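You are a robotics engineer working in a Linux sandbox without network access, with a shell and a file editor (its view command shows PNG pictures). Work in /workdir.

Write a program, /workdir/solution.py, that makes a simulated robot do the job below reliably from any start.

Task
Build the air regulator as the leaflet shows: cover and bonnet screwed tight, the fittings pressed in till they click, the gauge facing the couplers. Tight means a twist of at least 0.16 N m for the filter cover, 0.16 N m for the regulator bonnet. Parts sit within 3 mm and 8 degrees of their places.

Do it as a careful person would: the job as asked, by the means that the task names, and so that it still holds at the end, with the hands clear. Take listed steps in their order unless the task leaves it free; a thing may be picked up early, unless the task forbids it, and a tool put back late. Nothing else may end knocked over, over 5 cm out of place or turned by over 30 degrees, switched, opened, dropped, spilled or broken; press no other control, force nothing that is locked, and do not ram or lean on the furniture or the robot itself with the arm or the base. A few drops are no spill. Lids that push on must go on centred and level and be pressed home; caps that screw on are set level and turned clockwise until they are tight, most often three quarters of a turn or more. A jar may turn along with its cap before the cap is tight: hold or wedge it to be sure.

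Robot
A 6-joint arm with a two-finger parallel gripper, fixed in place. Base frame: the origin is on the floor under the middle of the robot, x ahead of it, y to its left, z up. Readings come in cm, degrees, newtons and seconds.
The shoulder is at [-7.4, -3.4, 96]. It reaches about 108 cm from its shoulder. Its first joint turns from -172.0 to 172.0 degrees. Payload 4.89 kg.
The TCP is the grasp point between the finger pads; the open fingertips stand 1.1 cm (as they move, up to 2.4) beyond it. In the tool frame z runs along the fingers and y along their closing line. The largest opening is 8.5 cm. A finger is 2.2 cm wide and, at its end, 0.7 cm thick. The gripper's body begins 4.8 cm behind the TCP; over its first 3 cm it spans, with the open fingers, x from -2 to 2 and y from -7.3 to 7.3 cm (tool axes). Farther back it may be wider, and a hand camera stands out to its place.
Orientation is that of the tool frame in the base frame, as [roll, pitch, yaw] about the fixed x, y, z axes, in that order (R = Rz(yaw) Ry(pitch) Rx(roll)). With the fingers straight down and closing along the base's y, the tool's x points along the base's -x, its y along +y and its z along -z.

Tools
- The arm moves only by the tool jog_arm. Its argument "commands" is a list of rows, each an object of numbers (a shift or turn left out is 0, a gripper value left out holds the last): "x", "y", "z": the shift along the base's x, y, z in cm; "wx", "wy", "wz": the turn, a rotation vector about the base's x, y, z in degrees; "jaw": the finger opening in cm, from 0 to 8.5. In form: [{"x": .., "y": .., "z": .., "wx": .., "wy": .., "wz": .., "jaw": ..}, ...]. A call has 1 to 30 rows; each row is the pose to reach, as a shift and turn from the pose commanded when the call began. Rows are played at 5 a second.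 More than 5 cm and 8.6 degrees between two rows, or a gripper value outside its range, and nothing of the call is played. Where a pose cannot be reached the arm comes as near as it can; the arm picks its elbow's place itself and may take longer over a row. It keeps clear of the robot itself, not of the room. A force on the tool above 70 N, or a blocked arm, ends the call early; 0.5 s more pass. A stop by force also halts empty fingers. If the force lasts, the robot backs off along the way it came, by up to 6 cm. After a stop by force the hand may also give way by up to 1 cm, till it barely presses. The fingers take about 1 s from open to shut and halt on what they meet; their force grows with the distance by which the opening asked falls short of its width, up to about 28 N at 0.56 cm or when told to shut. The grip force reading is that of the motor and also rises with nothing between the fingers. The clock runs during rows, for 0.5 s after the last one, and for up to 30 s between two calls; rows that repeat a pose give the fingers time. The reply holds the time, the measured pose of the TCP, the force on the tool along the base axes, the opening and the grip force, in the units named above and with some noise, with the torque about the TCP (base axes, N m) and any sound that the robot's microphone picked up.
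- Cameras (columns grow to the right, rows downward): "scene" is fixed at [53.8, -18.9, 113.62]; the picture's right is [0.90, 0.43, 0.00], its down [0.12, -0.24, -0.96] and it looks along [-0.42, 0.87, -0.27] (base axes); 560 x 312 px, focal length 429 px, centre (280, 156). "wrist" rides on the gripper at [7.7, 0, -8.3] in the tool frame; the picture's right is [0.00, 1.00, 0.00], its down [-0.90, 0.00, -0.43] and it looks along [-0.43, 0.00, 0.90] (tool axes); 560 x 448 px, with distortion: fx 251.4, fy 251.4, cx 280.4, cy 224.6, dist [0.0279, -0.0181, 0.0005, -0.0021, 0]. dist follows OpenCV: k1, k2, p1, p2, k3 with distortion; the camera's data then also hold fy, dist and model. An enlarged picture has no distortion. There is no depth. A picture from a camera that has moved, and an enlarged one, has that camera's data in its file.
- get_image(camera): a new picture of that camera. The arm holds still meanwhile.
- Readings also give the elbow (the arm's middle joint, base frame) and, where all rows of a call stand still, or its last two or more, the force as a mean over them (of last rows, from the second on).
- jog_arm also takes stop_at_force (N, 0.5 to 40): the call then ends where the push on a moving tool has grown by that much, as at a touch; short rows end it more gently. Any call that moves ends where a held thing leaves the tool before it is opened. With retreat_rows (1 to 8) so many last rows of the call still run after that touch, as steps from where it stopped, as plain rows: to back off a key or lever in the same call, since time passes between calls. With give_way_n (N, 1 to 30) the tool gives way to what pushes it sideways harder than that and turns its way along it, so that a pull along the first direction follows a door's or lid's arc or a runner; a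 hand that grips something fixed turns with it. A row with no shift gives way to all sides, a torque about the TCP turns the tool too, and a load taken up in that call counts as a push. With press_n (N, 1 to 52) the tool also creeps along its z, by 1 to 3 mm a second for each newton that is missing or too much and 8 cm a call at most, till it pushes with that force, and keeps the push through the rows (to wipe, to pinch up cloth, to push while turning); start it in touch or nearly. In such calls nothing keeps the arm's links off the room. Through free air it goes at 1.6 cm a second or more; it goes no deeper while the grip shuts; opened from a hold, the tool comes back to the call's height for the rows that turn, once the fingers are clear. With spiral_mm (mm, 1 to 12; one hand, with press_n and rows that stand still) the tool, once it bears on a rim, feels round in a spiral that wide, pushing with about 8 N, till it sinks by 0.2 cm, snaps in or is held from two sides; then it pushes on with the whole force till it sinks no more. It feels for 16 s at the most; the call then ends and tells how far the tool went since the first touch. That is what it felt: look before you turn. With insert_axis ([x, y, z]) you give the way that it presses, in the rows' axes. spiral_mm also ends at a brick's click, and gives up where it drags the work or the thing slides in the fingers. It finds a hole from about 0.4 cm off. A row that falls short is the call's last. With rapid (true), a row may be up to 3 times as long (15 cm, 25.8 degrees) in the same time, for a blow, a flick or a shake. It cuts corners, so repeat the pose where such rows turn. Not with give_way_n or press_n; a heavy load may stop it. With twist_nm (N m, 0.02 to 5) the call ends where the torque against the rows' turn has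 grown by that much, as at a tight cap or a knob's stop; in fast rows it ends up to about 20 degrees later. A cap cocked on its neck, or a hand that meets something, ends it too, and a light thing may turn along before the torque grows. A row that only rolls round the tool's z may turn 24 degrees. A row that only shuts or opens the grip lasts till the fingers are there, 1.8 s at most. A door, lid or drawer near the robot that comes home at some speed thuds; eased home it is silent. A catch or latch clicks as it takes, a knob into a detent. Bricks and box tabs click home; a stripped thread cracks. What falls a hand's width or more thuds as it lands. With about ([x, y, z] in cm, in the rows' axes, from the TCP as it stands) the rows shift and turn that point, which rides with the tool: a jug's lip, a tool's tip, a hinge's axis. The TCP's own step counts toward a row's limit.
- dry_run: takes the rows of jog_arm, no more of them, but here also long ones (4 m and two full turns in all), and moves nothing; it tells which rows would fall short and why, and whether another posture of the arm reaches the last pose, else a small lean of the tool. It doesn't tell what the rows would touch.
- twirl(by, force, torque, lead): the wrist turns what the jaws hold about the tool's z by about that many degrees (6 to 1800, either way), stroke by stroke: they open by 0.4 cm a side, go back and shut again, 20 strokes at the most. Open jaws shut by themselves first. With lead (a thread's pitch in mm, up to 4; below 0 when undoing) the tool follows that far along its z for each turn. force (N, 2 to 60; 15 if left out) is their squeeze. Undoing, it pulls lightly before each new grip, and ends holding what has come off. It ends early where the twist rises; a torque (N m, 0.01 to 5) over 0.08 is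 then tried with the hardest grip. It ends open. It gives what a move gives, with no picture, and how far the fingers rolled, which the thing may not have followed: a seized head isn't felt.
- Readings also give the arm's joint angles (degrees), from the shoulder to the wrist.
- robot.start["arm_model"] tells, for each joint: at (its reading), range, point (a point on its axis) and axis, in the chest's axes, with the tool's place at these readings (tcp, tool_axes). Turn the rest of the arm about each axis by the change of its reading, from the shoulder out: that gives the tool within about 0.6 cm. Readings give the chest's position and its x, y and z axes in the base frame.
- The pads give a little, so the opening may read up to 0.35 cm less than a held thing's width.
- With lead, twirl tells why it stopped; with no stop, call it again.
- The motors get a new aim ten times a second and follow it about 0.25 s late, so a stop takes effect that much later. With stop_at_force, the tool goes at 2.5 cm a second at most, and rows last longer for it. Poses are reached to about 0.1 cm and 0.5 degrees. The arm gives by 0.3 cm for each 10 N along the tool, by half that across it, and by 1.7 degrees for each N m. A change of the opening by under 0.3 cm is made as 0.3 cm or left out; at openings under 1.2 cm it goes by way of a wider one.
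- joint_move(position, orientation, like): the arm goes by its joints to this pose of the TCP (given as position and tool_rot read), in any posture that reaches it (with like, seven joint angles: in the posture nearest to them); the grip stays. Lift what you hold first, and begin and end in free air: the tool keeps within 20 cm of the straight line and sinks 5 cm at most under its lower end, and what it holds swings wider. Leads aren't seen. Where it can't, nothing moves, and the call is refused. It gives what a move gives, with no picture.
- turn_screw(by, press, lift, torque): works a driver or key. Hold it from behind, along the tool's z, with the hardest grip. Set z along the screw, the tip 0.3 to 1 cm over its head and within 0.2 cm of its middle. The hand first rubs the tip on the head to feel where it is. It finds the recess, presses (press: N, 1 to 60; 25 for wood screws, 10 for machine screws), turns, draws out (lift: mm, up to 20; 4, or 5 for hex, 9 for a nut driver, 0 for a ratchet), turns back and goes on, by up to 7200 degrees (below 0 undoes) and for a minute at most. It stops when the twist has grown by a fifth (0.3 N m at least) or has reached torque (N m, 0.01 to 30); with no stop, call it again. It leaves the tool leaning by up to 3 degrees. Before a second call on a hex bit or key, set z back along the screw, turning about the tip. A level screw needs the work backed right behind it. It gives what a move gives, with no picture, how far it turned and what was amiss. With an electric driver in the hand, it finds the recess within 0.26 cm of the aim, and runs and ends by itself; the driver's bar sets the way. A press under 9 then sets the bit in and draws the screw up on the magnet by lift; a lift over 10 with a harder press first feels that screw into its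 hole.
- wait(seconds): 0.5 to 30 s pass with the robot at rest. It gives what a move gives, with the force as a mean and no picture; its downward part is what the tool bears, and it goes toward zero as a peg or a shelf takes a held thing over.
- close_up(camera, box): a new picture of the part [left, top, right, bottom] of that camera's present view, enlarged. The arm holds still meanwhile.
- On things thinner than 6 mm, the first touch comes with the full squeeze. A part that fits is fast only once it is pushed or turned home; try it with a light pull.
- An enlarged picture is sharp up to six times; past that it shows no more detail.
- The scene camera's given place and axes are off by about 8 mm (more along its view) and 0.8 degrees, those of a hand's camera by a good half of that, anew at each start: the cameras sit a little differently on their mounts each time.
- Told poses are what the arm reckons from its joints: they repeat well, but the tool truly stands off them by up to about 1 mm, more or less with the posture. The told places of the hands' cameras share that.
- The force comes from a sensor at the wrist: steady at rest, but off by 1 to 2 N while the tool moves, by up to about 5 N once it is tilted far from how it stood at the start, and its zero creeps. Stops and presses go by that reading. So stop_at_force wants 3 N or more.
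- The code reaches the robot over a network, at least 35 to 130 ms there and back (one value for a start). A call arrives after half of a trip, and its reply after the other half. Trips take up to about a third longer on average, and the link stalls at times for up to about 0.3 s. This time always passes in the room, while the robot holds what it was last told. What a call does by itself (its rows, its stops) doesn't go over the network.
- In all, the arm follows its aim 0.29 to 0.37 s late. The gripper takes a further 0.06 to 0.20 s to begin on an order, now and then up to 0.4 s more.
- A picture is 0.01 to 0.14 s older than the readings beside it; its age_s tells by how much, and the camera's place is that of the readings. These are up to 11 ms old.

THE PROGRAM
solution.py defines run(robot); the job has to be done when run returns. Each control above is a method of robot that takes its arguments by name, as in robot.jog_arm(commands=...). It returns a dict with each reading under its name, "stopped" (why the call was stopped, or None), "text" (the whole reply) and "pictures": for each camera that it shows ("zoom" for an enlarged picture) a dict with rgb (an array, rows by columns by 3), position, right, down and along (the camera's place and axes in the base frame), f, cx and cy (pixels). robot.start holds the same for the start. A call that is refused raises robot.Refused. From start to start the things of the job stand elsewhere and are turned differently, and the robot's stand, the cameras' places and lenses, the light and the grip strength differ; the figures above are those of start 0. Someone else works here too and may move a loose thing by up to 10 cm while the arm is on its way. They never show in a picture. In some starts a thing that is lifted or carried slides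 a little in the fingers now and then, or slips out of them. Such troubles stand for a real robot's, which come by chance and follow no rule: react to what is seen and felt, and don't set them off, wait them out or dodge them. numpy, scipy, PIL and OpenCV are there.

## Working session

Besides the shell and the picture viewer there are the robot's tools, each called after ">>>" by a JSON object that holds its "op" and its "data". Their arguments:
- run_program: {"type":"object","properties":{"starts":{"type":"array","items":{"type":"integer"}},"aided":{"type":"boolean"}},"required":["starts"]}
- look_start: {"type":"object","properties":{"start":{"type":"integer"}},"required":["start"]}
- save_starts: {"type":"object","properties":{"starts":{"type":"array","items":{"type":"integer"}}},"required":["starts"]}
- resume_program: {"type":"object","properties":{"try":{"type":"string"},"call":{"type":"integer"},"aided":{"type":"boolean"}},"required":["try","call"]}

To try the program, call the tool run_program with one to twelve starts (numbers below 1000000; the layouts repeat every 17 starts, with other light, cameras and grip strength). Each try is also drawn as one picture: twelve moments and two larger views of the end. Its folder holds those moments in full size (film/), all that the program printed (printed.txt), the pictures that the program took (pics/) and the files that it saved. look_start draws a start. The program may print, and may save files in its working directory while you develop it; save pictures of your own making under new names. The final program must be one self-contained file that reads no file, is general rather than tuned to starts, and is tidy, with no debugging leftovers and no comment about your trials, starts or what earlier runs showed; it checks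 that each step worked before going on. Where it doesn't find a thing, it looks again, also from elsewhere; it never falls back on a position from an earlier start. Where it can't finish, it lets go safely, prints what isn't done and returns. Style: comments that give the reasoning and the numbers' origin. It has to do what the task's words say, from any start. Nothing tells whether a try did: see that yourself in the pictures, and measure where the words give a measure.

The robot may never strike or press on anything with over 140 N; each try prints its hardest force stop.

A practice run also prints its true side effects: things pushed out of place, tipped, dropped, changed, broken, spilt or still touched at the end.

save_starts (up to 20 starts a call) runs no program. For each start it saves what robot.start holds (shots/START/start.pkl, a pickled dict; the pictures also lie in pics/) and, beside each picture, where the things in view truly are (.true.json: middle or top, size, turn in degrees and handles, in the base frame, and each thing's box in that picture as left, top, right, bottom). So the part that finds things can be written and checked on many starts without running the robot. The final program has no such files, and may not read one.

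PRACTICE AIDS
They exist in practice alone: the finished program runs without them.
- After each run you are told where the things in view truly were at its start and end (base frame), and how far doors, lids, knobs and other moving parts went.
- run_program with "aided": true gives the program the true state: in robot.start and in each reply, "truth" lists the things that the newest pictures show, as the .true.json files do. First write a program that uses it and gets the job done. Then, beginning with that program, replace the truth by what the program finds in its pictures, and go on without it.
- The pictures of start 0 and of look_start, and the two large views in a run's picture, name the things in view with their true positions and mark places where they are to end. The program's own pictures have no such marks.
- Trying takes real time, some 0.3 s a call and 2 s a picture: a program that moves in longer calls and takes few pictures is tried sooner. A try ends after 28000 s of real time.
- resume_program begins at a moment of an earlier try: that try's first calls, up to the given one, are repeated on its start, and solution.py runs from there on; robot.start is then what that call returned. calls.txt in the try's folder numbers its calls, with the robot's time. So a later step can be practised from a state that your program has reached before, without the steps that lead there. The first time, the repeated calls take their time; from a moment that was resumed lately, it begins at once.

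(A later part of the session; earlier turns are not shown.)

```bash
cd /workdir; ls; ls dev; ls runs | tail -20; cat runs/015_start2/notes.txt | head -300
```

```text
__pycache__
dev
pics
runs
shots
solution.py
start0
base0.py
cal.pkl
cal11.pkl
close.pkl
col.pkl
e1.py
e10.py
e11.py
e12.py
e2.py
e3.py
e4.py
e5.py
e6.py
e7.py
e8.py
e9.py
geo.py
lib.py
mk.sh
mont.py
p00_head.py
p10_arm.py
p20_shapes.py
p30_vision.py
p40_scene.py
p45_find.py
p50_hand.py
p60_grasps.py
p70_job.py
poses.pkl
scenes.pkl
t1.py
t2.py
t3.py
t4.py
t5.py
t6.py
tmp_pic.py
v1.py
v2.py
v3.py
v4.py
v5.py
v6.py
v7.py
x0.py
x1.py
x1a.py
x2.py
x3.py
008_start6
008_start7
008_start8
008_start9
009_start0
010_start0
011_start0
011_start1
011_start5
011_start7
013_start3
014_start10
014_start11
014_start13
014_start15
014_start16
014_start2
014_start4
014_start6
015_start2
 32    62 plan part=filter element picks=1703 score=3.37 lean=0 bite=2.28 place=@[64.91, 12.21, 74.02] z[0.0, 0.0, 1.0]
 34    73 hover part=filter element score=0.67 distance=0.03 angle=0.00 place=@[64.93, 12.24, 74.02] z[0.0, 0.0, 1.0] TRUE [64.9, 12.1, 76.0] yaw -52.0 tilt 0 err [0.03, 0.14, 0.02]
 37    79 closed gap=2.36 width=2.40 force=[0.5, -0.5, 0.3]
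 40    81 block q=0.70 shift=[0.01, 0.02, 0.0] turn=0.03
 41    81 grip part=filter element q=0.93 n=98 TRUE [58.1, 16.9, 82.9] yaw -42.0 tilt 0
 41    81 slid tip=[-0.01, 0.0, 0.01] angle=0.04
 43    86 lowered part=filter element stopped=None height=0.24 force=[-0.1, -0.3, 1.2]
 49    98 block q=0.65 shift=[-0.02, 0.01, 0.0] turn=0.07
 49    98 measure part=filter element q=0.75 score=0.84 off=[0.04, 0.02, 0.03] tilt=1.35 yaw=-169.88 TRUE [58.0, 16.8, 78.8] yaw -42.0 tilt 0
 49    98 ** Fitted: filter element 
 53   104 plan part=filter cover picks=779 score=3.13 lean=45 bite=3.06 place=@[36.69, 30.82, 76.12] z[-0.83, 0.56, 0.0]
 55   111 hover part=filter cover score=0.86 distance=0.06 angle=0.01 place=@[36.65, 30.86, 76.12] z[-0.83, 0.56, 0.0] TRUE [34.4, 32.3, 76.1] yaw 146.0 tilt 90 err [0.05, 0.04, 0.02]
 58   118 closed gap=4.20 width=4.20 force=[-1.3, 2.7, 0.3]
 61   123 block q=0.67 shift=[0.04, -0.11, 0.0] turn=0.01
 62   123 grip part=filter cover q=0.99 n=146 TRUE [58.1, 16.8, 85.5] yaw -110.0 tilt 1
 62   123 slid tip=[-0.01, 0.0, 0.02] angle=0.07
 65   132 lowered part=filter cover stopped=stopped in row 2: the force on the tool changed by as much as was aske height=0.46 force=[-3.1, -1.4, -1.2]
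 71   141 block q=0.65 shift=[-0.03, 0.13, 0.0] turn=0.03
 71   141 measure part=filter cover q=0.70 score=0.82 off=[-0.02, -0.03, 0.39] tilt=0.61 yaw=-109.95 TRUE [58.1, 16.8, 79.9] yaw -110.0 tilt 0
 74   149 closed gap=4.20 width=4.20 force=[2.0, -1.5, 1.6]
 75   193 twirl bite=2.60 rolled=600.00 stopped=None force=[0.7, 0.2, -0.2] gap=6.16 heard=None
 76   235 twirl bite=2.60 rolled=1034.00 stopped=the twist at the wrist rose to the torque asked for force=[0.9, 0.6, -0.1] gap=6.16 heard=None
 81   243 block q=0.65 shift=[-0.07, 0.11, 0.0] turn=1.16
 81   243 measure part=filter cover q=0.70 score=0.81 off=[0.02, 0.03, -0.02] tilt=0.24 yaw=-109.95 TRUE [58.2, 16.9, 79.5] yaw -104.0 tilt 0
 81   243 ** Fitted: filter cover 
 85   248 plan part=valve plunger picks=1490 score=3.05 lean=0 bite=1.55 place=@[63.18, -14.17, 74.02] z[0.0, 0.0, 1.0]
 87   257 hover part=valve plunger score=0.84 distance=0.03 angle=0.00 place=@[63.21, -14.16, 74.02] z[0.0, 0.0, 1.0] TRUE [63.1, -14.3, 76.5] yaw -80.0 tilt 0 err [0.11, 0.14, 0.02]
 90   262 closed gap=1.20 width=1.20 force=[0.9, -0.2, 1.0]
 93   265 block q=0.60 shift=[0.03, -0.02, 0.0] turn=0.11
 94   265 grip part=valve plunger q=0.95 n=116 TRUE [58.0, 9.9, 83.4] yaw -62.0 tilt 0
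 94   265 slid tip=[-0.0, 0.0, 0.02] angle=0.07
 96   272 lowered part=valve plunger stopped=None height=-1.43 force=[0.4, 0.3, -0.9]
102   282 block q=0.66 shift=[-0.02, 0.03, 0.0] turn=0.20
102   282 measure part=valve plunger q=0.73 score=0.84 off=[-0.06, 0.0, -1.66] tilt=0.65 yaw=-160.16 TRUE [58.1, 9.9, 77.7] yaw -61.0 tilt 0
102   282 ** Fitted: valve plunger 
106   286 plan part=coil spring picks=1398 score=3.39 lean=0 bite=2.76 place=@[62.42, -5.19, 74.02] z[0.0, 0.0, 1.0]
108   294 hover part=coil spring score=0.90 distance=0.07 angle=0.00 place=@[62.49, -5.21, 74.02] z[0.0, 0.0, 1.0] TRUE [62.5, -5.3, 75.5] yaw -115.0 tilt 0 err [-0.01, 0.09, 0.02]
111   301 closed gap=1.96 width=2.00 force=[0.2, -0.6, -0.2]
114   303 block q=0.60 shift=[0.05, -0.0, 0.0] turn=0.21
115   303 grip part=coil spring q=0.91 n=47 TRUE [58.0, 10.0, 83.7] yaw -97.0 tilt 0
115   303 slid tip=[-0.03, -0.0, 0.03] angle=0.09
117   310 lowered part=coil spring stopped=None height=1.43 force=[0.0, 0.4, -0.2]
123   318 block q=0.68 shift=[-0.06, 0.0, 0.0] turn=0.34
123   318 measure part=coil spring q=0.67 score=0.80 off=[0.04, 0.08, 1.35] tilt=4.37 yaw=-159.96 TRUE [58.0, 9.9, 79.5] yaw -95.0 tilt 0
123   318 ** Fitted: coil spring 
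127   324 plan part=regulator bonnet picks=517 score=3.14 lean=30 bite=2.26 place=@[75.35, -27.3, 75.92] z[-0.92, -0.4, 0.0]
129   335 hover part=regulator bonnet score=0.87 distance=0.06 angle=0.15 place=@[75.3, -27.3, 75.92] z[-0.92, -0.4, 0.0] TRUE [72.3, -28.7, 75.9] yaw -157.0 tilt 90 err [0.06, 0.13, 0.02]
132   341 closed gap=3.80 width=3.80 force=[-1.6, 0.5, 0.3]
135   348 block q=0.62 shift=[-0.07, -0.08, 0.0] turn=0.08
136   348 grip part=regulator bonnet q=0.90 n=259 TRUE [58.0, 9.9, 86.2] yaw -162.0 tilt 0
136   348 slid tip=[0.0, 0.0, 0.0] angle=0.25
139   358 lowered part=regulator bonnet stopped=stopped in row 3: the force on the tool changed by as much as was aske height=0.47 force=[-3.7, 0.6, -2.6]
145   367 block q=0.67 shift=[0.07, 0.09, 0.0] turn=0.06
145   367 measure part=regulator bonnet q=0.78 score=0.86 off=[0.05, 0.04, 0.45] tilt=0.31 yaw=-160.09 TRUE [58.0, 9.9, 80.5] yaw -162.0 tilt 0
148   374 closed gap=3.80 width=3.80 force=[2.0, -1.8, 0.6]
149   417 twirl bite=1.30 rolled=600.00 stopped=None force=[0.8, -0.6, 0.1] gap=5.68 heard=None
150   458 twirl bite=1.30 rolled=1034.00 stopped=the twist at the wrist rose to the torque asked for force=[1.2, 0.5, 0.6] gap=5.68 heard=None
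155   466 block q=0.67 shift=[-0.0, -0.0, 0.0] turn=0.01
155   466 measure part=regulator bonnet q=0.81 score=0.87 off=[0.02, 0.01, -0.04] tilt=0.20 yaw=-160.09 TRUE [58.0, 9.9, 80.0] yaw -155.0 tilt 0
155   466 ** Fitted: regulator bonnet 
159   472 plan part=pressure gauge picks=543 score=3.00 lean=45 bite=1.94 place=@[58.3, -27.18, 75.12] z[-1.0, -0.02, 0.0]
161   481 hover part=pressure gauge score=0.86 distance=0.08 angle=0.09 place=@[58.23, -27.14, 75.12] z[-1.0, -0.03, 0.0] TRUE [54.8, -27.3, 75.1] yaw -88.0 tilt 90 err [-0.02, 0.07, 0.02]
164   487 closed gap=4.20 width=4.20 force=[-3.1, 0.8, -0.6]
168   497 block q=0.50 shift=[-0.01, -0.08, 0.0] turn=0.13
169   497 grip part=pressure gauge q=0.89 n=200 TRUE [58.0, 2.9, 84.2] yaw 118.0 tilt 0
169   497 slid tip=[-0.01, 0.0, 0.01] angle=0.12
171   502 lowered part=pressure gauge stopped=stopped in row 15: the force on the tool changed by as much as was ask height=-0.21 force=[-3.5, 0.7, -1.7]
172   521 spiral height=-1.38 force=[-7.0, -0.7, 6.1] text=None
178   529 block q=0.69 shift=[-0.22, 0.24, 0.0] turn=1.21
178   529 measure part=pressure gauge q=0.64 score=0.78 off=[-0.04, -0.0, -1.31] tilt=0.34 yaw=-145.70 TRUE [57.6, 3.1, 79.0] yaw 122.0 tilt 0
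181   538 closed gap=2.20 width=2.20 force=[1.4, -0.5, 1.2]
182   544 turned stopped=None torque=[0.04, 0.11, -0.03]
183   547 HEARD sound=snap
183   547 pushed part=pressure gauge stopped=stopped in row 12: the force on the tool changed by as much as was ask heard=snap force=[0.1, -0.1, 0.4] height=5.12
189   556 block q=0.73 shift=[-0.0, -0.01, 0.0] turn=0.05
189   556 measure part=pressure gauge q=0.70 score=0.78 off=[-0.0, 0.0, -1.5] tilt=0.82 yaw=0.43 TRUE [57.5, 3.1, 78.9] yaw -92.0 tilt 0
189   556 ** Fitted: pressure gauge 
193   560 plan part=safety valve picks=168 score=2.79 lean=-15 bite=2.11 place=@[48.25, -4.33, 75.12] z[-0.44, 0.89, -0.06]
195   565 hover part=safety valve score=0.77 distance=0.05 angle=0.14 place=@[48.21, -4.29, 75.12] z[-0.45, 0.89, -0.06] TRUE [46.9, -1.8, 74.9] yaw 44.0 tilt 94 err [0.02, 0.1, 0.04]
198   571 closed gap=1.56 width=1.60 force=[0.6, 1.1, 1.0]
201   576 block q=0.72 shift=[-0.04, -0.08, 0.0] turn=0.04
202   576 grip part=safety valve q=0.91 n=131 TRUE [52.4, 2.3, 83.8] yaw -112.0 tilt 0
202   576 slid tip=[0.02, -0.0, -0.01] angle=0.23
204   581 lowered part=safety valve stopped=stopped in row 14: the force on the tool changed by as much as was ask height=-0.13 force=[-7.0, -1.8, -4.8]
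205   585 spiral height=-0.83 force=[-7.1, -2.1, -4.2] text=stopped in row 2: it sank and bears again, or is held from two sides; 
212   597 block q=0.73 shift=[0.03, 0.08, 0.0] turn=0.00
212   597 measure part=safety valve q=0.72 score=0.78 off=[0.01, -0.01, -0.84] tilt=0.87 yaw=-120.14 TRUE [52.3, 2.3, 78.8] yaw -112.0 tilt 1
215   605 HEARD sound=snap
215   605 pushed part=safety valve stopped=stopped in row 19: the force on the tool changed by as much as was ask heard=snap force=[0.2, -0.2, 2.2] height=6.77
216   606 ** Fitted: safety valve 
220   611 plan part=hose nipple picks=192 score=2.63 lean=-20 bite=1.45 place=@[73.07, 7.74, 74.97] z[-0.47, 0.88, 0.0]
222   617 hover part=hose nipple score=0.70 distance=0.01 angle=0.36 place=@[73.05, 7.72, 74.97] z[-0.46, 0.89, 0.0] TRUE [71.9, 9.9, 74.9] yaw 118.0 tilt 90 err [-0.01, 0.04, 0.07]
225   623 closed gap=1.88 width=1.90 force=[1.2, 1.1, 1.3]
229   632 block q=0.69 shift=[-0.02, 0.06, 0.0] turn=0.36
230   632 grip part=hose nipple q=0.90 n=106 TRUE [52.9, 18.6, 83.4] yaw 118.0 tilt 0
230   632 slid tip=[-0.02, 0.0, 0.02] angle=0.13
232   637 lowered part=hose nipple stopped=stopped in row 16: the force on the tool changed by as much as was ask height=-0.34 force=[-1.5, 2.7, -2.0]
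233   656 spiral height=-1.38 force=[-1.0, 10.4, 5.1] text=None
239   667 block q=0.74 shift=[0.03, -0.37, 0.0] turn=1.18
239   667 measure part=hose nipple q=0.63 score=0.77 off=[0.03, 0.13, -1.12] tilt=0.11 yaw=117.85 TRUE [52.8, 18.3, 78.0] yaw 124.0 tilt 0
242   675 pushed part=hose nipple stopped=stopped in row 15: the force on the tool changed by as much as was ask heard=None force=[0.0, -0.7, 2.0] height=6.08
245   682 HEARD sound=snap
245   682 pushed part=hose nipple stopped=stopped in row 19: the force on the tool changed by as much as was ask heard=snap force=[0.7, 0.5, 2.0] height=5.99
246   683 ** Fitted: hose nipple 
250   688 plan part=blue coupler picks=350 score=3.09 lean=25 bite=2.20 place=@[70.35, 2.21, 75.12] z[-0.07, -1.0, 0.0]
252   695 hover part=blue coupler score=0.92 distance=0.05 angle=0.16 place=@[70.37, 2.16, 75.12] z[-0.07, -1.0, 0.0] TRUE [70.2, -0.5, 75.1] yaw 86.0 tilt 90 err [-0.02, 0.06, 0.02]
255   702 closed gap=2.20 width=2.20 force=[-1.6, -1.1, 0.1]
258   707 block q=0.62 shift=[-0.08, 0.05, 0.0] turn=0.11
259   707 grip part=blue coupler q=0.82 n=180 TRUE [52.5, 6.0, 84.4] yaw 118.0 tilt 1
259   707 slid tip=[-0.01, -0.0, 0.02] angle=0.02
261   713 lowered part=blue coupler stopped=None height=-0.73 force=[-0.9, 3.3, -2.0]
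268   724 block q=0.81 shift=[0.09, -0.05, 0.0] turn=0.00
268   724 measure part=blue coupler q=0.65 score=0.63 off=[-0.02, 0.01, -1.43] tilt=0.64 yaw=120.25 TRUE [52.5, 6.0, 78.1] yaw 122.0 tilt 0
271   731 HEARD sound=snap
271   731 pushed part=blue coupler stopped=stopped in row 13: the force on the tool changed by as much as was ask heard=snap force=[1.1, 0.6, 1.7] height=6.17
272   733 ** Fitted: blue coupler 
276   737 plan part=yellow coupler picks=373 score=3.09 lean=25 bite=2.20 place=@[43.03, 24.04, 75.12] z[-0.3, -0.95, 0.0]
278   744 hover part=yellow coupler score=0.86 distance=0.06 angle=0.08 place=@[42.99, 23.99, 75.12] z[-0.3, -0.95, 0.0] TRUE [42.2, 21.5, 75.1] yaw 73.0 tilt 90 err [0.01, 0.01, 0.02]
281   751 closed gap=2.20 width=2.20 force=[-2.0, -1.4, 0.0]
284   756 block q=0.59 shift=[-0.06, 0.04, 0.0] turn=0.13
285   756 grip part=yellow coupler q=0.90 n=185 TRUE [52.6, 10.1, 84.5] yaw 139.0 tilt 0
285   756 slid tip=[0.01, -0.0, -0.01] angle=0.29
287   762 lowered part=yellow coupler stopped=None height=-0.72 force=[-1.6, 2.3, -1.2]
294   772 block q=0.79 shift=[0.07, -0.03, 0.0] turn=0.14
294   772 measure part=yellow coupler q=0.66 score=0.68 off=[-0.03, 0.0, -1.31] tilt=0.21 yaw=140.12 TRUE [52.6, 10.1, 78.1] yaw 146.0 tilt 0
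297   780 HEARD sound=snap
297   780 pushed part=yellow coupler stopped=stopped in row 13: the force on the tool changed by as much as was ask heard=snap force=[0.3, 0.4, 2.9] height=6.18
298   781 ** Fitted: yellow coupler 
302   786 plan part=red coupler picks=186 score=-inf lean=None bite=None place=@[55.95, 45.31, 75.12] z[-0.31, 0.95, 0.0]
302   786 detour score=2.70 width=2.20 lean=-10
304   799 hover part=red coupler score=0.92 distance=0.05 angle=0.29 place=@[55.99, 45.3, 75.12] z[-0.3, 0.95, 0.0] TRUE [55.1, 47.7, 75.1] yaw -72.0 tilt 90 err [0.1, 0.08, 0.02]
307   806 closed gap=2.20 width=2.20 force=[-0.3, -0.9, 1.3]
317   823 plan part=red coupler picks=364 score=2.76 lean=60 bite=2.02 place=@[70.35, 19.21, 75.12] z[0.17, 0.99, 0.0]
319   832 hover part=red coupler score=0.91 distance=0.08 angle=0.34 place=@[70.4, 19.26, 75.12] z[0.17, 0.99, 0.0] TRUE [70.7, 21.7, 75.1] yaw 170.0 tilt 90 err [0.14, 0.12, 0.02]
322   840 closed gap=2.16 width=2.20 force=[0.6, 1.0, -0.8]
325   846 block q=0.73 shift=[-0.04, 0.0, 0.0] turn=0.13
326   846 grip part=red coupler q=0.91 n=180 TRUE [52.7, 14.1, 83.5] yaw 117.0 tilt 1
326   846 slid tip=[-0.01, -0.0, 0.01] angle=0.03
328   852 lowered part=red coupler stopped=None height=-0.73 force=[0.8, 1.6, 0.4]
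334   861 block q=0.80 shift=[0.02, -0.01, 0.0] turn=0.01
334   861 measure part=red coupler q=0.60 score=0.65 off=[-0.04, -0.02, -1.22] tilt=0.54 yaw=129.82 TRUE [52.7, 14.2, 78.1] yaw 118.0 tilt 0
337   869 HEARD sound=snap
337   869 pushed part=red coupler stopped=stopped in row 14: the force on the tool changed by as much as was ask heard=snap force=[0.1, -0.1, 2.9] height=6.18
338   870 ** Fitted: red coupler 
343   875 block q=0.77 shift=[-0.01, 0.01, 0.0] turn=0.01
343   875 ** The regulator is built. 
```

```bash
cd /workdir/dev; cat mk.sh; cat x3.py; wc -l p*.py; cat p70_job.py
```

```text
#!/bin/sh
cd /workdir/dev; cat p[0-9][0-9]_*.py "$@" > ../solution.py; python -m py_compile ../solution.py


import pickle, time, traceback
LOG=[]; SPY=[None]
def fmt(v):
    if isinstance(v,np.ndarray): return str(np.round(v,2).tolist()) if v.size<5 else '@%s z%s'%(np.round(v[:3,3],2).tolist(),np.round(v[:3,2],2).tolist())
    return '%.2f'%v if isinstance(v,(float,np.floating)) else str(v)[:70]
def note(what,**k):
    s=SPY[0]; tr=''
    if 'part' in k and what in('hover','measure','grip') and k['part'] in s.T:
        t=s.T[k['part']]; tr=' TRUE %s yaw %s tilt %s'%(t['centre'],t['yaw'],t['tilt'])
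        if 'place' in k: tr+=' err '+fmt(carry(k['place'],[p for p in PARTS if p.name==k['part']][0].middle)-t['centre'])
    s.f.write('%3d %5.0f %s %s%s\n'%(len(LOG),s.t,what,' '.join(a+'='+fmt(b) for a,b in k.items()),tr)); s.f.flush()
class Spy:
    def __init__(s,r): s.r=r; s.start=r.start; s.Refused=r.Refused; s.T={}; s.t=0; s.f=open('notes.txt','w')
    def __getattr__(s,n):
        def f(**k):
            r=getattr(s.r,n)(**k); s.t=r.get('time',s.t)
            for t in r.get('truth') or []: s.T[t['name']]=t
            LOG.append((n,k,dict(r)))
            if r.get('heard'): note('HEARD',sound=r['heard'])
            return r
        return f
_run=run; _print=print
def print(*a):
    if a[0]!='Fitted:': _print(len(LOG),*a)
    note('** '+' '.join(map(str,a)))
_init=Hand.__init__; HANDS=[]
def _i(self,robot): _init(self,robot); HANDS.append(self)
Hand.__init__=_i
def run(robot):
    s=SPY[0]=Spy(robot); t0=time.process_time()
    try: _run(s)
    except Exception: _print(traceback.format_exc()[-900:])
    finally:
        _print('cpu %.0f calls %d'%(time.process_time()-t0,len(LOG)))
        h=HANDS[0]; pickle.dump(dict(log=LOG,start=robot.start,correction=h.correction,wood=h.wood,block=h.scene and h.scene.block),open('log2.pkl','wb'))
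     9 p00_head.py
   202 p10_arm.py
   318 p20_shapes.py
   261 p30_vision.py
   130 p40_scene.py
   188 p45_find.py
   161 p50_hand.py
   190 p60_grasps.py
   516 p70_job.py
  1975 total

# ----------------------------------------------------------------------------
# Keeping track of the workplace
# ----------------------------------------------------------------------------

class Lookout:
    """Takes the pictures from which the scene is built and kept up to date."""

    TABLE = 75.0  # an ordinary table's height; it only aims the first pictures
    HALF_WIDTH = 48.0  # the workplace to either side of the block; a wall and other work lie beyond

    def __init__(self, hand):
        self.hand, self.scene = hand, None

    def front(self):
        return azimuth(-self.scene.block[:3, 1])

    def search_block(self):
        """Sweep the table from high up till the block shows. Returns its rough pose."""
        for radius, bearing in itertools.product((64, 48, 80), (58, 20, 40, 90, -15, -50)):
            try:
                self.hand.face(heading(bearing) * radius + UP * self.TABLE, 50, [bearing + 180])
            except Trouble:
                continue
            picture = self.hand.shoot()
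            block = find_block(picture, self.TABLE + BLOCK_HEIGHT)
            if block is not None:
                self.hand.wood = picture.wood
                return block
        raise Trouble("the block was not found")

    def set_up(self):
        """Find the block, and calibrate the camera on its rings and on the fingers."""
        hand = self.hand
        block = self.search_block()
        self.scene = hand.scene = Scene(block)
        # Till the leaflet has been seen, the hand keeps out of the room behind the block.
        self.scene.surroundings = [Solid(block @ pose((0, 40, 0)), (90, 22, 26))]
        views, pads = [], []
        for side, lean, distance in ((85, 0, 24), (0, 0, 32), (-85, 0, 24), (0, 35, 22)):
            try:
                hand.face(self.scene.port("yellow")[:3, 3], distance,
                          [self.front() + side, self.front() + 0.7 * side], (lean, lean + 10))
            except Trouble:
                continue
            views.append(hand.shoot(carry(block, list(itertools.product((-9, 9), (-6, 5), (0,))))))
        for gap in (3.0, 7.5):
            hand.go([hand.aim] * 3, gap)
            tip = fingertip(gap)
            corners = list(itertools.product((PAD_HALF,), (-gap / 2 - 1.4, gap / 2 + 1.4), (tip + 0.4, tip - 4.3)))
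            pads.append((hand.shoot(carry(hand.tool, corners)), hand.tool, hand.gap))
        hand.correction, block = calibrate(views, block, pads)
        surroundings = self.scene.surroundings
        self.scene = hand.scene = Scene(block)
        self.scene.surroundings = surroundings

    def survey(self, sides=(0, 30, -30), distance=44):
        """Look over the whole workplace: the stands, the leaflet and the loose parts."""
        scene, pictures = self.scene, []
        for x, y in ((0, -12), (-33, -12), (-33, 13), (0, 13), (33, 13), (33, -12)):
            spot = carry(scene.block, (x, y, -BLOCK_HEIGHT))
            try:
                self.hand.face(spot, distance, [self.front() + side for side in sides] + [azimuth(spot) + 180])
            except Trouble:
                continue
            pictures.append(self.hand.shoot())
        table = TableMap(pictures, scene.block)
        leaflet = table.leaflet()
        if not leaflet:
            raise Trouble("the leaflet was not found")
        scene.surroundings = table.stands() + leaflet
        right = Solid(scene.block @ pose((self.HALF_WIDTH + 26, 0, 0)), (20, 100, 8))
        scene.surroundings.append(right)
        take_stock(scene, pictures, [])
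        # A part that lies farther out shows that there is room for a hand over it.
        reach = min([carry(inverse(scene.block) @ place, part.middle)[0] for part, place in scene.places.items()],
                    default=0)
        scene.surroundings.append(Solid(scene.block @ pose((min(-self.HALF_WIDTH, reach - 9) - 20, 0, 0)),
                                        (20, 100, 100)))

    def look_at(self, point, field, distance=27, side=0, leans=(0, 12, 24, 36, 46)):
        """Two pictures of the `field`, from places 12 cm apart; the second gives depth."""
        hand, towards = self.hand, azimuth(point - self.hand.kinematics.base) + 180
        hand.face(point, distance, [towards + side + k for k in (0, 25, -25, 50, -50)], leans)
        pictures = [hand.shoot(field)]
        for step in (-12, 12, -7, 7):
            goal = shifted(hand.aim, step * hand.aim[:3, 1])
            if hand.kinematics.solve([goal])[1][0] > 4 and hand.way_to(goal):
                hand.travel(goal)
                return pictures + [hand.shoot(field)]
        return pictures

    def find(self, part):
        """Look closely at a loose part. Where it is not, look round that place, then everywhere."""
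        scene, hand = self.scene, self.hand
        last = hand.lost_at if part not in scene.places else carry(scene.places[part], part.middle)
        for search in range(5):
            for side in (0, 45):
                if part in scene.places:
                    last = carry(scene.places[part], part.middle)
                    if part in take_stock(scene, self.look_at(last, around(last, 7), side=side), []):
                        # One that has moved far was seen from the side only.
                        if math.dist(last, carry(scene.places[part], part.middle)) < 4:
                            return
            if search == 0 and last is not None:
                spot = last * (1, 1, 0) + UP * scene.table
                take_stock(scene, self.look_at(spot, around(spot, 15), 38), [])
            elif search in (1, 3):
                self.look_on_block(part)
            else:
                self.survey(*(((), ((70, 50), 40))[search == 4]))
        raise Trouble(f"the {part.name} was not found")

    def look_on_block(self, part):
        pass

    def fit_block(self, pictures, hiders, reach=0.6):
        """Follow the block, which is loose. Returns whether it showed where it should."""
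        scene = self.scene
        block, quality = fit(pictures, BLOCK_MARKS, scene.block, on_level(reach, 5 * reach),
                             behind(hiders + scene.on_block()))
        note("block", q=quality, shift=(block - scene.block)[:3, 3], turn=gap_between(block, scene.block)[1])
        if quality > 0.45:
            scene.move_block(block)
        return quality > 0.45

    def look_at_block(self, extra=()):
        """Two pictures of the block, to which it is fitted anew."""
        scene, hand = self.scene, self.hand
        for _ in range(2):
            corners = carry(scene.block, list(itertools.product((-11.5, 11.5), (-6, 6), (0, 6))))
            pictures = self.look_at(scene.block[:3, 3], corners, 30, leans=(12, 24, 0, 36))
            if self.fit_block(pictures, list(extra)) or self.fit_block(pictures, list(extra), 2.0):
                return pictures
            hand.face(scene.block[:3, 3], 44, [self.front(), self.front() + 30, self.front() - 30])
            block = find_block(hand.shoot(), scene.block[2, 3])
            if block is not None:
                scene.move_block(shifted(block, UP * (scene.block - block)[2, 3]))
        raise Trouble("the block was lost from sight")

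    def measure(self, pictures, part, expected):
        """A part's pose in its port, or None where the pictures do not show it there."""
        scene = self.scene
        hidden = behind(scene.fixed(part))
        shifts = [slide(axis, reach) for axis, reach in zip(np.eye(3), (0.4, 0.4, 0.8))]
        turns = [swing(UP, 20)] if part is GAUGE else []
        place, _ = fit(pictures, part, expected, shifts + turns, hidden)
        place, quality = fit(pictures, part, place, [np.multiply(row, 0.3) for row in shifts + turns]
                             + [swing(axis, 5) for axis in np.eye(3)[:2]], hidden)
        score = rate(pictures, part, place, quality, hidden, alone=False)
        off = carry(inverse(scene.port(part.port)) @ place, part.middle) - part.middle
        note("measure", part=part.name, q=quality, score=score, off=off, tilt=angle_between(place[:3, 2], UP),
             yaw=azimuth(scene.port(part.port)[:3, :3].T @ place[:3, 0]))
        if score < 0.5 or math.hypot(*off[:2]) > 0.3:
            return None
        return scene.port(part.port, off[2]) @ pose(rotation=turn(UP * azimuth(
            scene.port(part.port)[:3, :3].T @ place[:3, 0])))

    def check(self, part):
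        """Look whether the part sits in its port; from then on it counts as fitted, or as lost."""
        scene = self.scene
        scene.fitted.add(part)
        try:
            pictures = self.look_at_block()
        finally:
            scene.fitted.discard(part)
        place = self.measure(pictures, part, scene.places.pop(part))
        if place is None:
            self.hand.lost_at = scene.port(part.port)[:3, 3]
            raise Trouble(f"the {part.name} is not in its port")
        scene.places[part] = place
        scene.fitted.add(part)
        return scene.over_block(place)


# ----------------------------------------------------------------------------
# The job
# ----------------------------------------------------------------------------

class Fitter:
    """Brings the parts to their ports and makes them fast."""

    TWIST = 0.25  # N m: half as much again as the task asks for
    PITCH = 1.6  # mm: a cap sinks by its 0.5 cm in about 1100 degrees

    def __init__(self, hand, lookout):
        self.hand, self.lookout, self.scene = hand, lookout, lookout.scene
        self.traced = None  # the held part's edges, as they showed when it was taken
        self.taken_at = None  # the tool's pose at that time
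        self.clicked = set()

    # -- Taking and leaving ---------------------------------------------------

    def hiders(self, part):
        return behind(fingers(self.hand.tool, self.hand.gap) + self.scene.fixed(part))

    def picture_of(self, part, place):
        return self.hand.shoot(around(carry(place, part.middle), part.length / 2 + 1.5))

    def rise(self):
        """Straight up, till the hand is clear of the loose parts, and by 2 cm at least."""
        hand = self.hand
        height = max(2, hand.cruising(hand.aim, outline(hand.jaw, hand.held, hand.grip)))
        hand.go(line(hand.aim, shifted(hand.aim, UP * height), 1.5))

    def close_on(self, part, tool, width):
        """Come straight down to `tool` and shut the fingers."""
        hand = self.hand
        if hand.go(line(hand.aim, tool, 0.5), stop_at_force=6):
            self.rise()
            raise Trouble(f"the fingers met something on the way to the {part.name}")
        hand.go([tool] * 3, max(0, width - 1))
        note("closed", gap=hand.gap, width=width, force=hand.force)
        if not -0.4 < hand.gap - width < 0.25:
            hand.go([tool] * 2, max(hand.gap, width) + LETTING_GO)
            self.rise()
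            raise Trouble(f"the fingers missed the {part.name}")

    def take(self, part, grasp):
        hand, place = self.hand, self.scene.places[part]
        hand.travel(shifted(grasp.tool, UP * max(3, hand.cruising(grasp.tool, outline(grasp.opening)))),
                    grasp.opening)
        # Someone may have moved it meanwhile; and from here the camera sees it best.
        picture = self.picture_of(part, place)
        found, score = settle([picture], part, place, 0.4, self.hiders(part))
        distance, angle = gap_between(found @ pose(part.middle), place @ pose(part.middle))
        note("hover", part=part.name, score=score, distance=distance, angle=angle, place=found)
        if score < 0.5 or distance > 0.45 or angle > 7:
            raise Trouble(f"the {part.name} is no longer where it was")
        tool = found @ inverse(grasp.grip)
        hand.go([shifted(tool, UP * (hand.aim - tool)[2, 3])])
        self.close_on(part, tool, grasp.width)
        del self.scene.places[part]
        hand.held, hand.width, self.taken_at = part, grasp.width, tool
        picture = self.picture_of(part, found)
        # The fingers have centred the part, but its height is still that of its rest.
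        held = hand.tool @ grasp.grip
        held = shifted(held, UP * (carry(found, part.middle) - carry(held, part.middle))[2])
        hand.grip = inverse(hand.tool) @ held
        self.traced = trace(picture, part, held, self.hiders(part))

    def check_grip(self):
        """Measure how the part has slid between the pads, which keep it in the tool's x-z plane."""
        hand, part = self.hand, self.hand.held
        picture = self.picture_of(part, hand.tool @ hand.grip)
        x, y, z = hand.tool[:3, :3].T
        held, hidden = hand.tool @ hand.grip, self.hiders(part)
        quality = 0.0
        for reach in (0.4, 1.0) if self.traced else ():
            place, quality = fit([picture], self.traced, held, [slide(x, reach), slide(z, reach), swing(y, 20 * reach)])
            if quality > 0.65:
                break
        note("grip", part=part.name, q=quality, n=self.traced and len(self.traced.points))
        if quality <= 0.65:
            starts = [turned(shifted(held, step * held[:3, 2]), y * angle, hand.tool[:3, 3] + z)
                      for step in (0, -0.8, 0.8) for angle in (0, -15, 15, -30, 30)]
            fits = [fit([picture], part, start, [slide(x, 0.6), slide(z, 0.6), swing(y, 10)], hidden) for start in starts]
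            score, place = max(((rate([picture], part, *found, hidden, alone=False), found[0]) for found in fits),
                               key=lambda pair: pair[0])
            note("grip anew", score=score)
            if score < 0.55:
                raise Trouble(f"the {part.name} cannot be made out in the fingers")
            self.traced = trace(picture, part, place, hidden)
        note("slid", tip=(inverse(hand.tool) @ place - hand.grip)[:3, 3], angle=gap_between(place, held)[1])
        hand.grip = inverse(hand.tool) @ place

    def let_go(self):
        hand, part = self.hand, self.hand.held
        self.scene.places[part], hand.held = hand.tool @ hand.grip, None
        hand.go([hand.aim] * 3, hand.width + LETTING_GO)
        top = carry(self.scene.places[part], part.points)[:, 2].max()
        tips = carry(hand.aim, outline(hand.jaw)[:20, :3])[:, 2].min()
        hand.go(line(hand.aim, shifted(hand.aim, UP * max(1, top - tips + 1)), 1.0))

    def lay_down(self, tool):
        """Lower the held part to the tool pose `tool`, or till it touches, and let it go."""
        hand = self.hand
        hand.travel(shifted(tool, UP * max(2, hand.cruising(tool, outline(hand.gap, hand.held, hand.grip)))))
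        hand.go(line(hand.aim, shifted(tool, UP * 1.0), 0.5) + line(shifted(tool, UP * 1.0), tool, 0.15),
                stop_at_force=4)
        self.let_go()

    def put_back(self):
        """After a trouble, leave a held part where it was taken."""
        if self.hand.held is not None:
            self.rise()
            self.lay_down(self.taken_at)

    # -- Setting in -----------------------------------------------------------

    def entry(self, part):
        """The height at which a part's lower end can first meet something in its port."""
        tops = [other.seat + other.length for other in self.scene.fitted if other.port == part.port]
        return max(tops + [NECK_HEIGHT if part.port in NECKS else 0.0])

    def aim_at_port(self, planner):
        """Hold the part over its port, as the pictures from there show both. Returns its pose when set in."""
        hand, scene, part = self.hand, self.scene, self.hand.held
        for _ in range(4):
            planner.refresh()
            seat = planner.seat_for(hand.grip, hand.width, hand.aim)
            if seat is None:
                raise Trouble(f"there is no room to set the {part.name} in")
            over = shifted(seat, UP * (self.entry(part) + 2 - release_height(part))) @ inverse(hand.grip)
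            hand.travel(shifted(over, UP * max(0, hand.cruising(over, outline(hand.gap, part, hand.grip)))))
            block, grip = scene.block, hand.grip
            picture = hand.shoot(around(scene.port(part.port)[:3, 3], 7))
            hiders = fingers(hand.tool, hand.gap) + solids_of(part, hand.tool @ grip)
            if not self.lookout.fit_block([picture], hiders):
                self.lookout.look_at_block(hiders)
                continue
            self.check_grip()
            seat = scene.block @ inverse(block) @ seat
            distance, angle = gap_between(over, shifted(seat, UP * (self.entry(part) + 2 - release_height(part)))
                                          @ inverse(hand.grip))
            if distance < 0.4 and angle < 3:
                return seat
        raise Trouble(f"the {part.name} does not stay still over its port")

    def set_in(self, planner):
        """Lower the held part into its port and let it go."""
        hand, scene, part = self.hand, self.scene, self.hand.held
        # A cap goes down till it rests on its thread. Past the chamfers, a part is guided.
        beyond = 0.2 if part.kind == "cap" else 0.0
        guided = NECK_HEIGHT - 0.22 if part.kind == "cap" else self.entry(part) - 0.45
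        for attempt in range(3):
            seat = self.aim_at_port(planner)
            goal = shifted(seat, -UP * beyond) @ inverse(hand.grip)
            near = shifted(goal, UP * (self.entry(part) + 0.4 - release_height(part) + beyond))
            above = shifted(goal, UP * (hand.aim - goal)[2, 3])
            hand.go([above])
            stopped = hand.go(line(above, near, 0.5) + line(near, goal, 0.15), stop_at_force=4)
            height = scene.over_block(hand.tool @ hand.grip)
            note("lowered", part=part.name, stopped=stopped, height=height, force=hand.force)
            if height > guided:
                hand.go([hand.aim] * 2, press_n=8, spiral_mm=4, insert_axis=[0, 0, -1])
                hand.aim = hand.tool
                height = scene.over_block(hand.tool @ hand.grip)
                note("spiral", height=height, force=hand.force, text=hand.reply["stopped"])
            if height < guided:
                return self.let_go()
            self.rise()
        raise Trouble(f"the {part.name} does not go into its port")

    def make_room(self, part):
        """Lay a neighbour aside that keeps the fingers from the part."""
        scene = self.scene
        here = carry(scene.places[part], part.middle)
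        near = [other for other in scene.places if other is not part and other not in scene.fitted
                and math.dist(here, carry(scene.places[other], other.middle)) < 9]
        for other in sorted(near, key=lambda other: math.dist(here, carry(scene.places[other], other.middle))):
            planner = Planner(self.hand, other)
            _, grasp, goal = planner.detour(planner.picks(scene.places[other]), away=here)
            if grasp is not None:
                self.take(other, grasp)
                return self.lay_down(goal @ inverse(grasp.grip))
        raise Trouble(f"the {part.name} cannot be taken where it lies")

    def bring(self, part):
        """Find the part, lay it down anew where that is needed, and set it in."""
        for relaid in range(4):
            self.lookout.find(part)
            planner = Planner(self.hand, part)
            picks = planner.picks(self.scene.places[part])
            score, grasp = planner.direct(picks)
            note("plan", part=part.name, picks=len(picks), score=score, lean=grasp and grasp.lean,
                 bite=grasp and grasp.bite, place=self.scene.places[part])
            if grasp is None or (score < Planner.GOOD and not relaid):
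                better, first, goal = planner.detour(picks)
                note("detour", score=better, width=first and first.width, lean=first and first.lean)
                if better > score + 0.3:
                    self.take(part, first)
                    self.lay_down(goal @ inverse(first.grip))
                    continue
            if grasp is None:
                self.make_room(part)
                continue
            self.take(part, grasp)
            self.set_in(planner)
            return self.lookout.check(part)
        raise Trouble(f"the {part.name} does not come to lie well")

    # -- Making fast ----------------------------------------------------------

    def come_over(self, part, tools, gap, costs=0.0):
        """Go over the one of these plumb poses that leaves most room. Returns that pose."""
        hand, planner = self.hand, Planner(self.hand, part)
        q, _ = hand.kinematics.solve(np.concatenate([[hand.aim], tools]))
        merits = merit(planner.room(tools, gap)) - 0.0007 * np.abs(q[1:] - q[0]).sum(1) - costs
        if merits.max() == -np.inf:
            raise Trouble(f"there is no room over the {part.name}")
        tool = tools[merits.argmax()]
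        top = carry(self.scene.places[part], UP * part.length)[2]
        hand.travel(shifted(tool, UP * (top + 1.5 + fingertip(gap) - tool[2, 3])), gap)
        return tool

    def plumb(self, part, height, gap):
        """The tool straight over the part, with the fingertips at that height on it."""
        return self.scene.places[part] @ pose(UP * (height + fingertip(gap)), frame(-UP, (1, 0, 0)))

    def push(self, part, force):
        """Push straight down, up to that force. The arm gives by 0.03 cm for each newton."""
        hand = self.hand
        depth = self.scene.over_block(self.scene.places[part]) - part.seat + 0.03 * force + 0.8
        rows = line(hand.aim, shifted(hand.aim, -UP * depth), max(0.1, depth / 29))
        stopped = hand.go(rows, stop_at_force=force)
        note("pushed", part=part.name, stopped=stopped, heard=hand.reply.get("heard"), force=hand.force,
             height=hand.tool[2, 3] - self.scene.block[2, 3])
        if hand.reply.get("heard") and any(word in str(hand.reply["heard"]) for word in ("snap", "click")):
            self.clicked.add(part)

    def press(self, part):
        """Press a fitting home with the shut fingertips."""
        hand = self.hand
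        tool = self.come_over(part, spins(self.plumb(part, part.length + 0.3, 0), 15), 0.0)
        for force in (20, 32):
            hand.go(line(hand.aim, tool, 0.5), stop_at_force=6)
            self.push(part, force)
            hand.go(line(hand.aim, shifted(tool, UP), 1.0))
            if part in self.clicked:
                return
        raise Trouble(f"the {part.name} did not click")

    def face_gauge(self):
        """Take the gauge by its flat faces, turn its dial to the front and press it home."""
        hand, scene, hold = self.hand, self.scene, GAUGE.holds[1]
        place = scene.places[GAUGE]
        tools = spins(self.plumb(GAUGE, 4.2, hold.width) @ pose(rotation=turn(UP * 90)), 180)
        ends = scene.port("gauge", scene.over_block(place)) @ inverse(place) @ tools
        (q, _), (q_end, spare) = hand.kinematics.solve(tools), hand.kinematics.solve(ends)
        costs = 0.005 * np.abs(q_end - q).sum(1) + np.where(spare > 3, 0, np.inf)
        tool = self.come_over(GAUGE, tools, hold.width + 1.6, costs)
        self.close_on(GAUGE, tool, hold.width)
        end = scene.port("gauge", scene.over_block(place)) @ inverse(place) @ tool
        hand.go(thinned(tool, hand.sweep(tool, end)) + [end], twist_nm=0.3)
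        note("turned", stopped=hand.reply["stopped"], torque=hand.reply["wrist_torque"])
        scene.places[GAUGE] = hand.tool @ inverse(tool) @ place
        if GAUGE not in self.clicked:
            self.push(GAUGE, 22)
        hand.go([hand.aim] * 3, hold.width + 1.2)
        hand.go(line(hand.aim, shifted(hand.aim, UP * 4), 1.0))

    def screw(self, part):
        """Screw a cap on from above till the wrist feels the twist."""
        hand, hold = self.hand, part.holds[0]
        planner = Planner(hand, part)
        # Between strokes the fingers open by up to 1 cm a side, and they go all the way round.
        for bite in (2.6, 2.2, 1.9, 1.6, 1.3):
            tools = spins(self.plumb(part, hold.line[-1, 2] - bite, hold.width), 15)
            rooms = planner.room(pose(-UP * THREAD) @ tools, hold.width + 2)
            if rooms[rooms > -1].min(initial=1) > LEAST_ROOM:
                break
        tool = self.come_over(part, tools, hold.width + 1.4)
        self.close_on(part, tool, hold.width)
        rolled, tight = 0.0, False
        while not tight and rolled < 2000:
            reply = hand.note(hand.robot.twirl(by=600, force=20, torque=self.TWIST, lead=self.PITCH))
            rolled += max(reply.get("fingers rolled") or 0, 100)
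            tight = "torque asked" in (reply["stopped"] or "")
            note("twirl", bite=bite, rolled=rolled, stopped=reply["stopped"], force=hand.force, gap=hand.gap,
                 heard=reply.get("heard"))
        hand.aim, hand.jaw = hand.tool, hand.gap
        hand.go(line(hand.aim, shifted(hand.aim, UP * 5), 1.0))
        height = self.lookout.check(part)
        if not tight or height > part.seat + 0.25:
            raise Trouble(f"the {part.name} is not screwed home")

    def dial_error(self):
        return angle_between(self.scene.places[GAUGE][:3, 0], self.scene.port("gauge")[:3, 0])

    def install(self, part):
        if part not in self.scene.fitted:
            self.bring(part)
        if part.kind == "cap":
            return self.screw(part)
        if part is GAUGE and (part not in self.clicked or self.dial_error() > 4):
            self.face_gauge()
            self.lookout.check(part)
        if part.kind == "fitting" and part not in self.clicked:
            self.press(part)
            self.scene.places[part] = shifted(self.scene.places[part], UP * (
                part.seat - self.scene.over_block(self.scene.places[part])))
        if abs(self.scene.over_block(self.scene.places[part]) - part.seat) > 0.3:
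            raise Trouble(f"the {part.name} is not down on its seat")
        if part is GAUGE and self.dial_error() > 4:
            raise Trouble("the gauge does not face the couplers")


def persist(step, tries, recover=None):
    """Run a step till it goes through without trouble."""
    for left in reversed(range(tries)):
        try:
            return step()
        except Trouble as trouble:
            print("Trouble:", trouble)
            if recover is not None:
                persist(recover, 2)
            if not left:
                raise


def run(robot):
    hand = Hand(robot)
    lookout, undone = Lookout(hand), list(PARTS)
    try:
        persist(lookout.set_up, 3)
        persist(lookout.survey, 2)
        fitter = Fitter(hand, lookout)
        for part in PARTS:
            persist(functools.partial(fitter.install, part), 8, fitter.put_back)
            undone.remove(part)
            print("Fitted:", part.name)
        lookout.look_at_block()
    except (Trouble, robot.Refused) as trouble:
        print("Stopped:", trouble)
    print("Not done: " + ", ".join(part.name for part in undone) if undone else "The regulator is built.")
```

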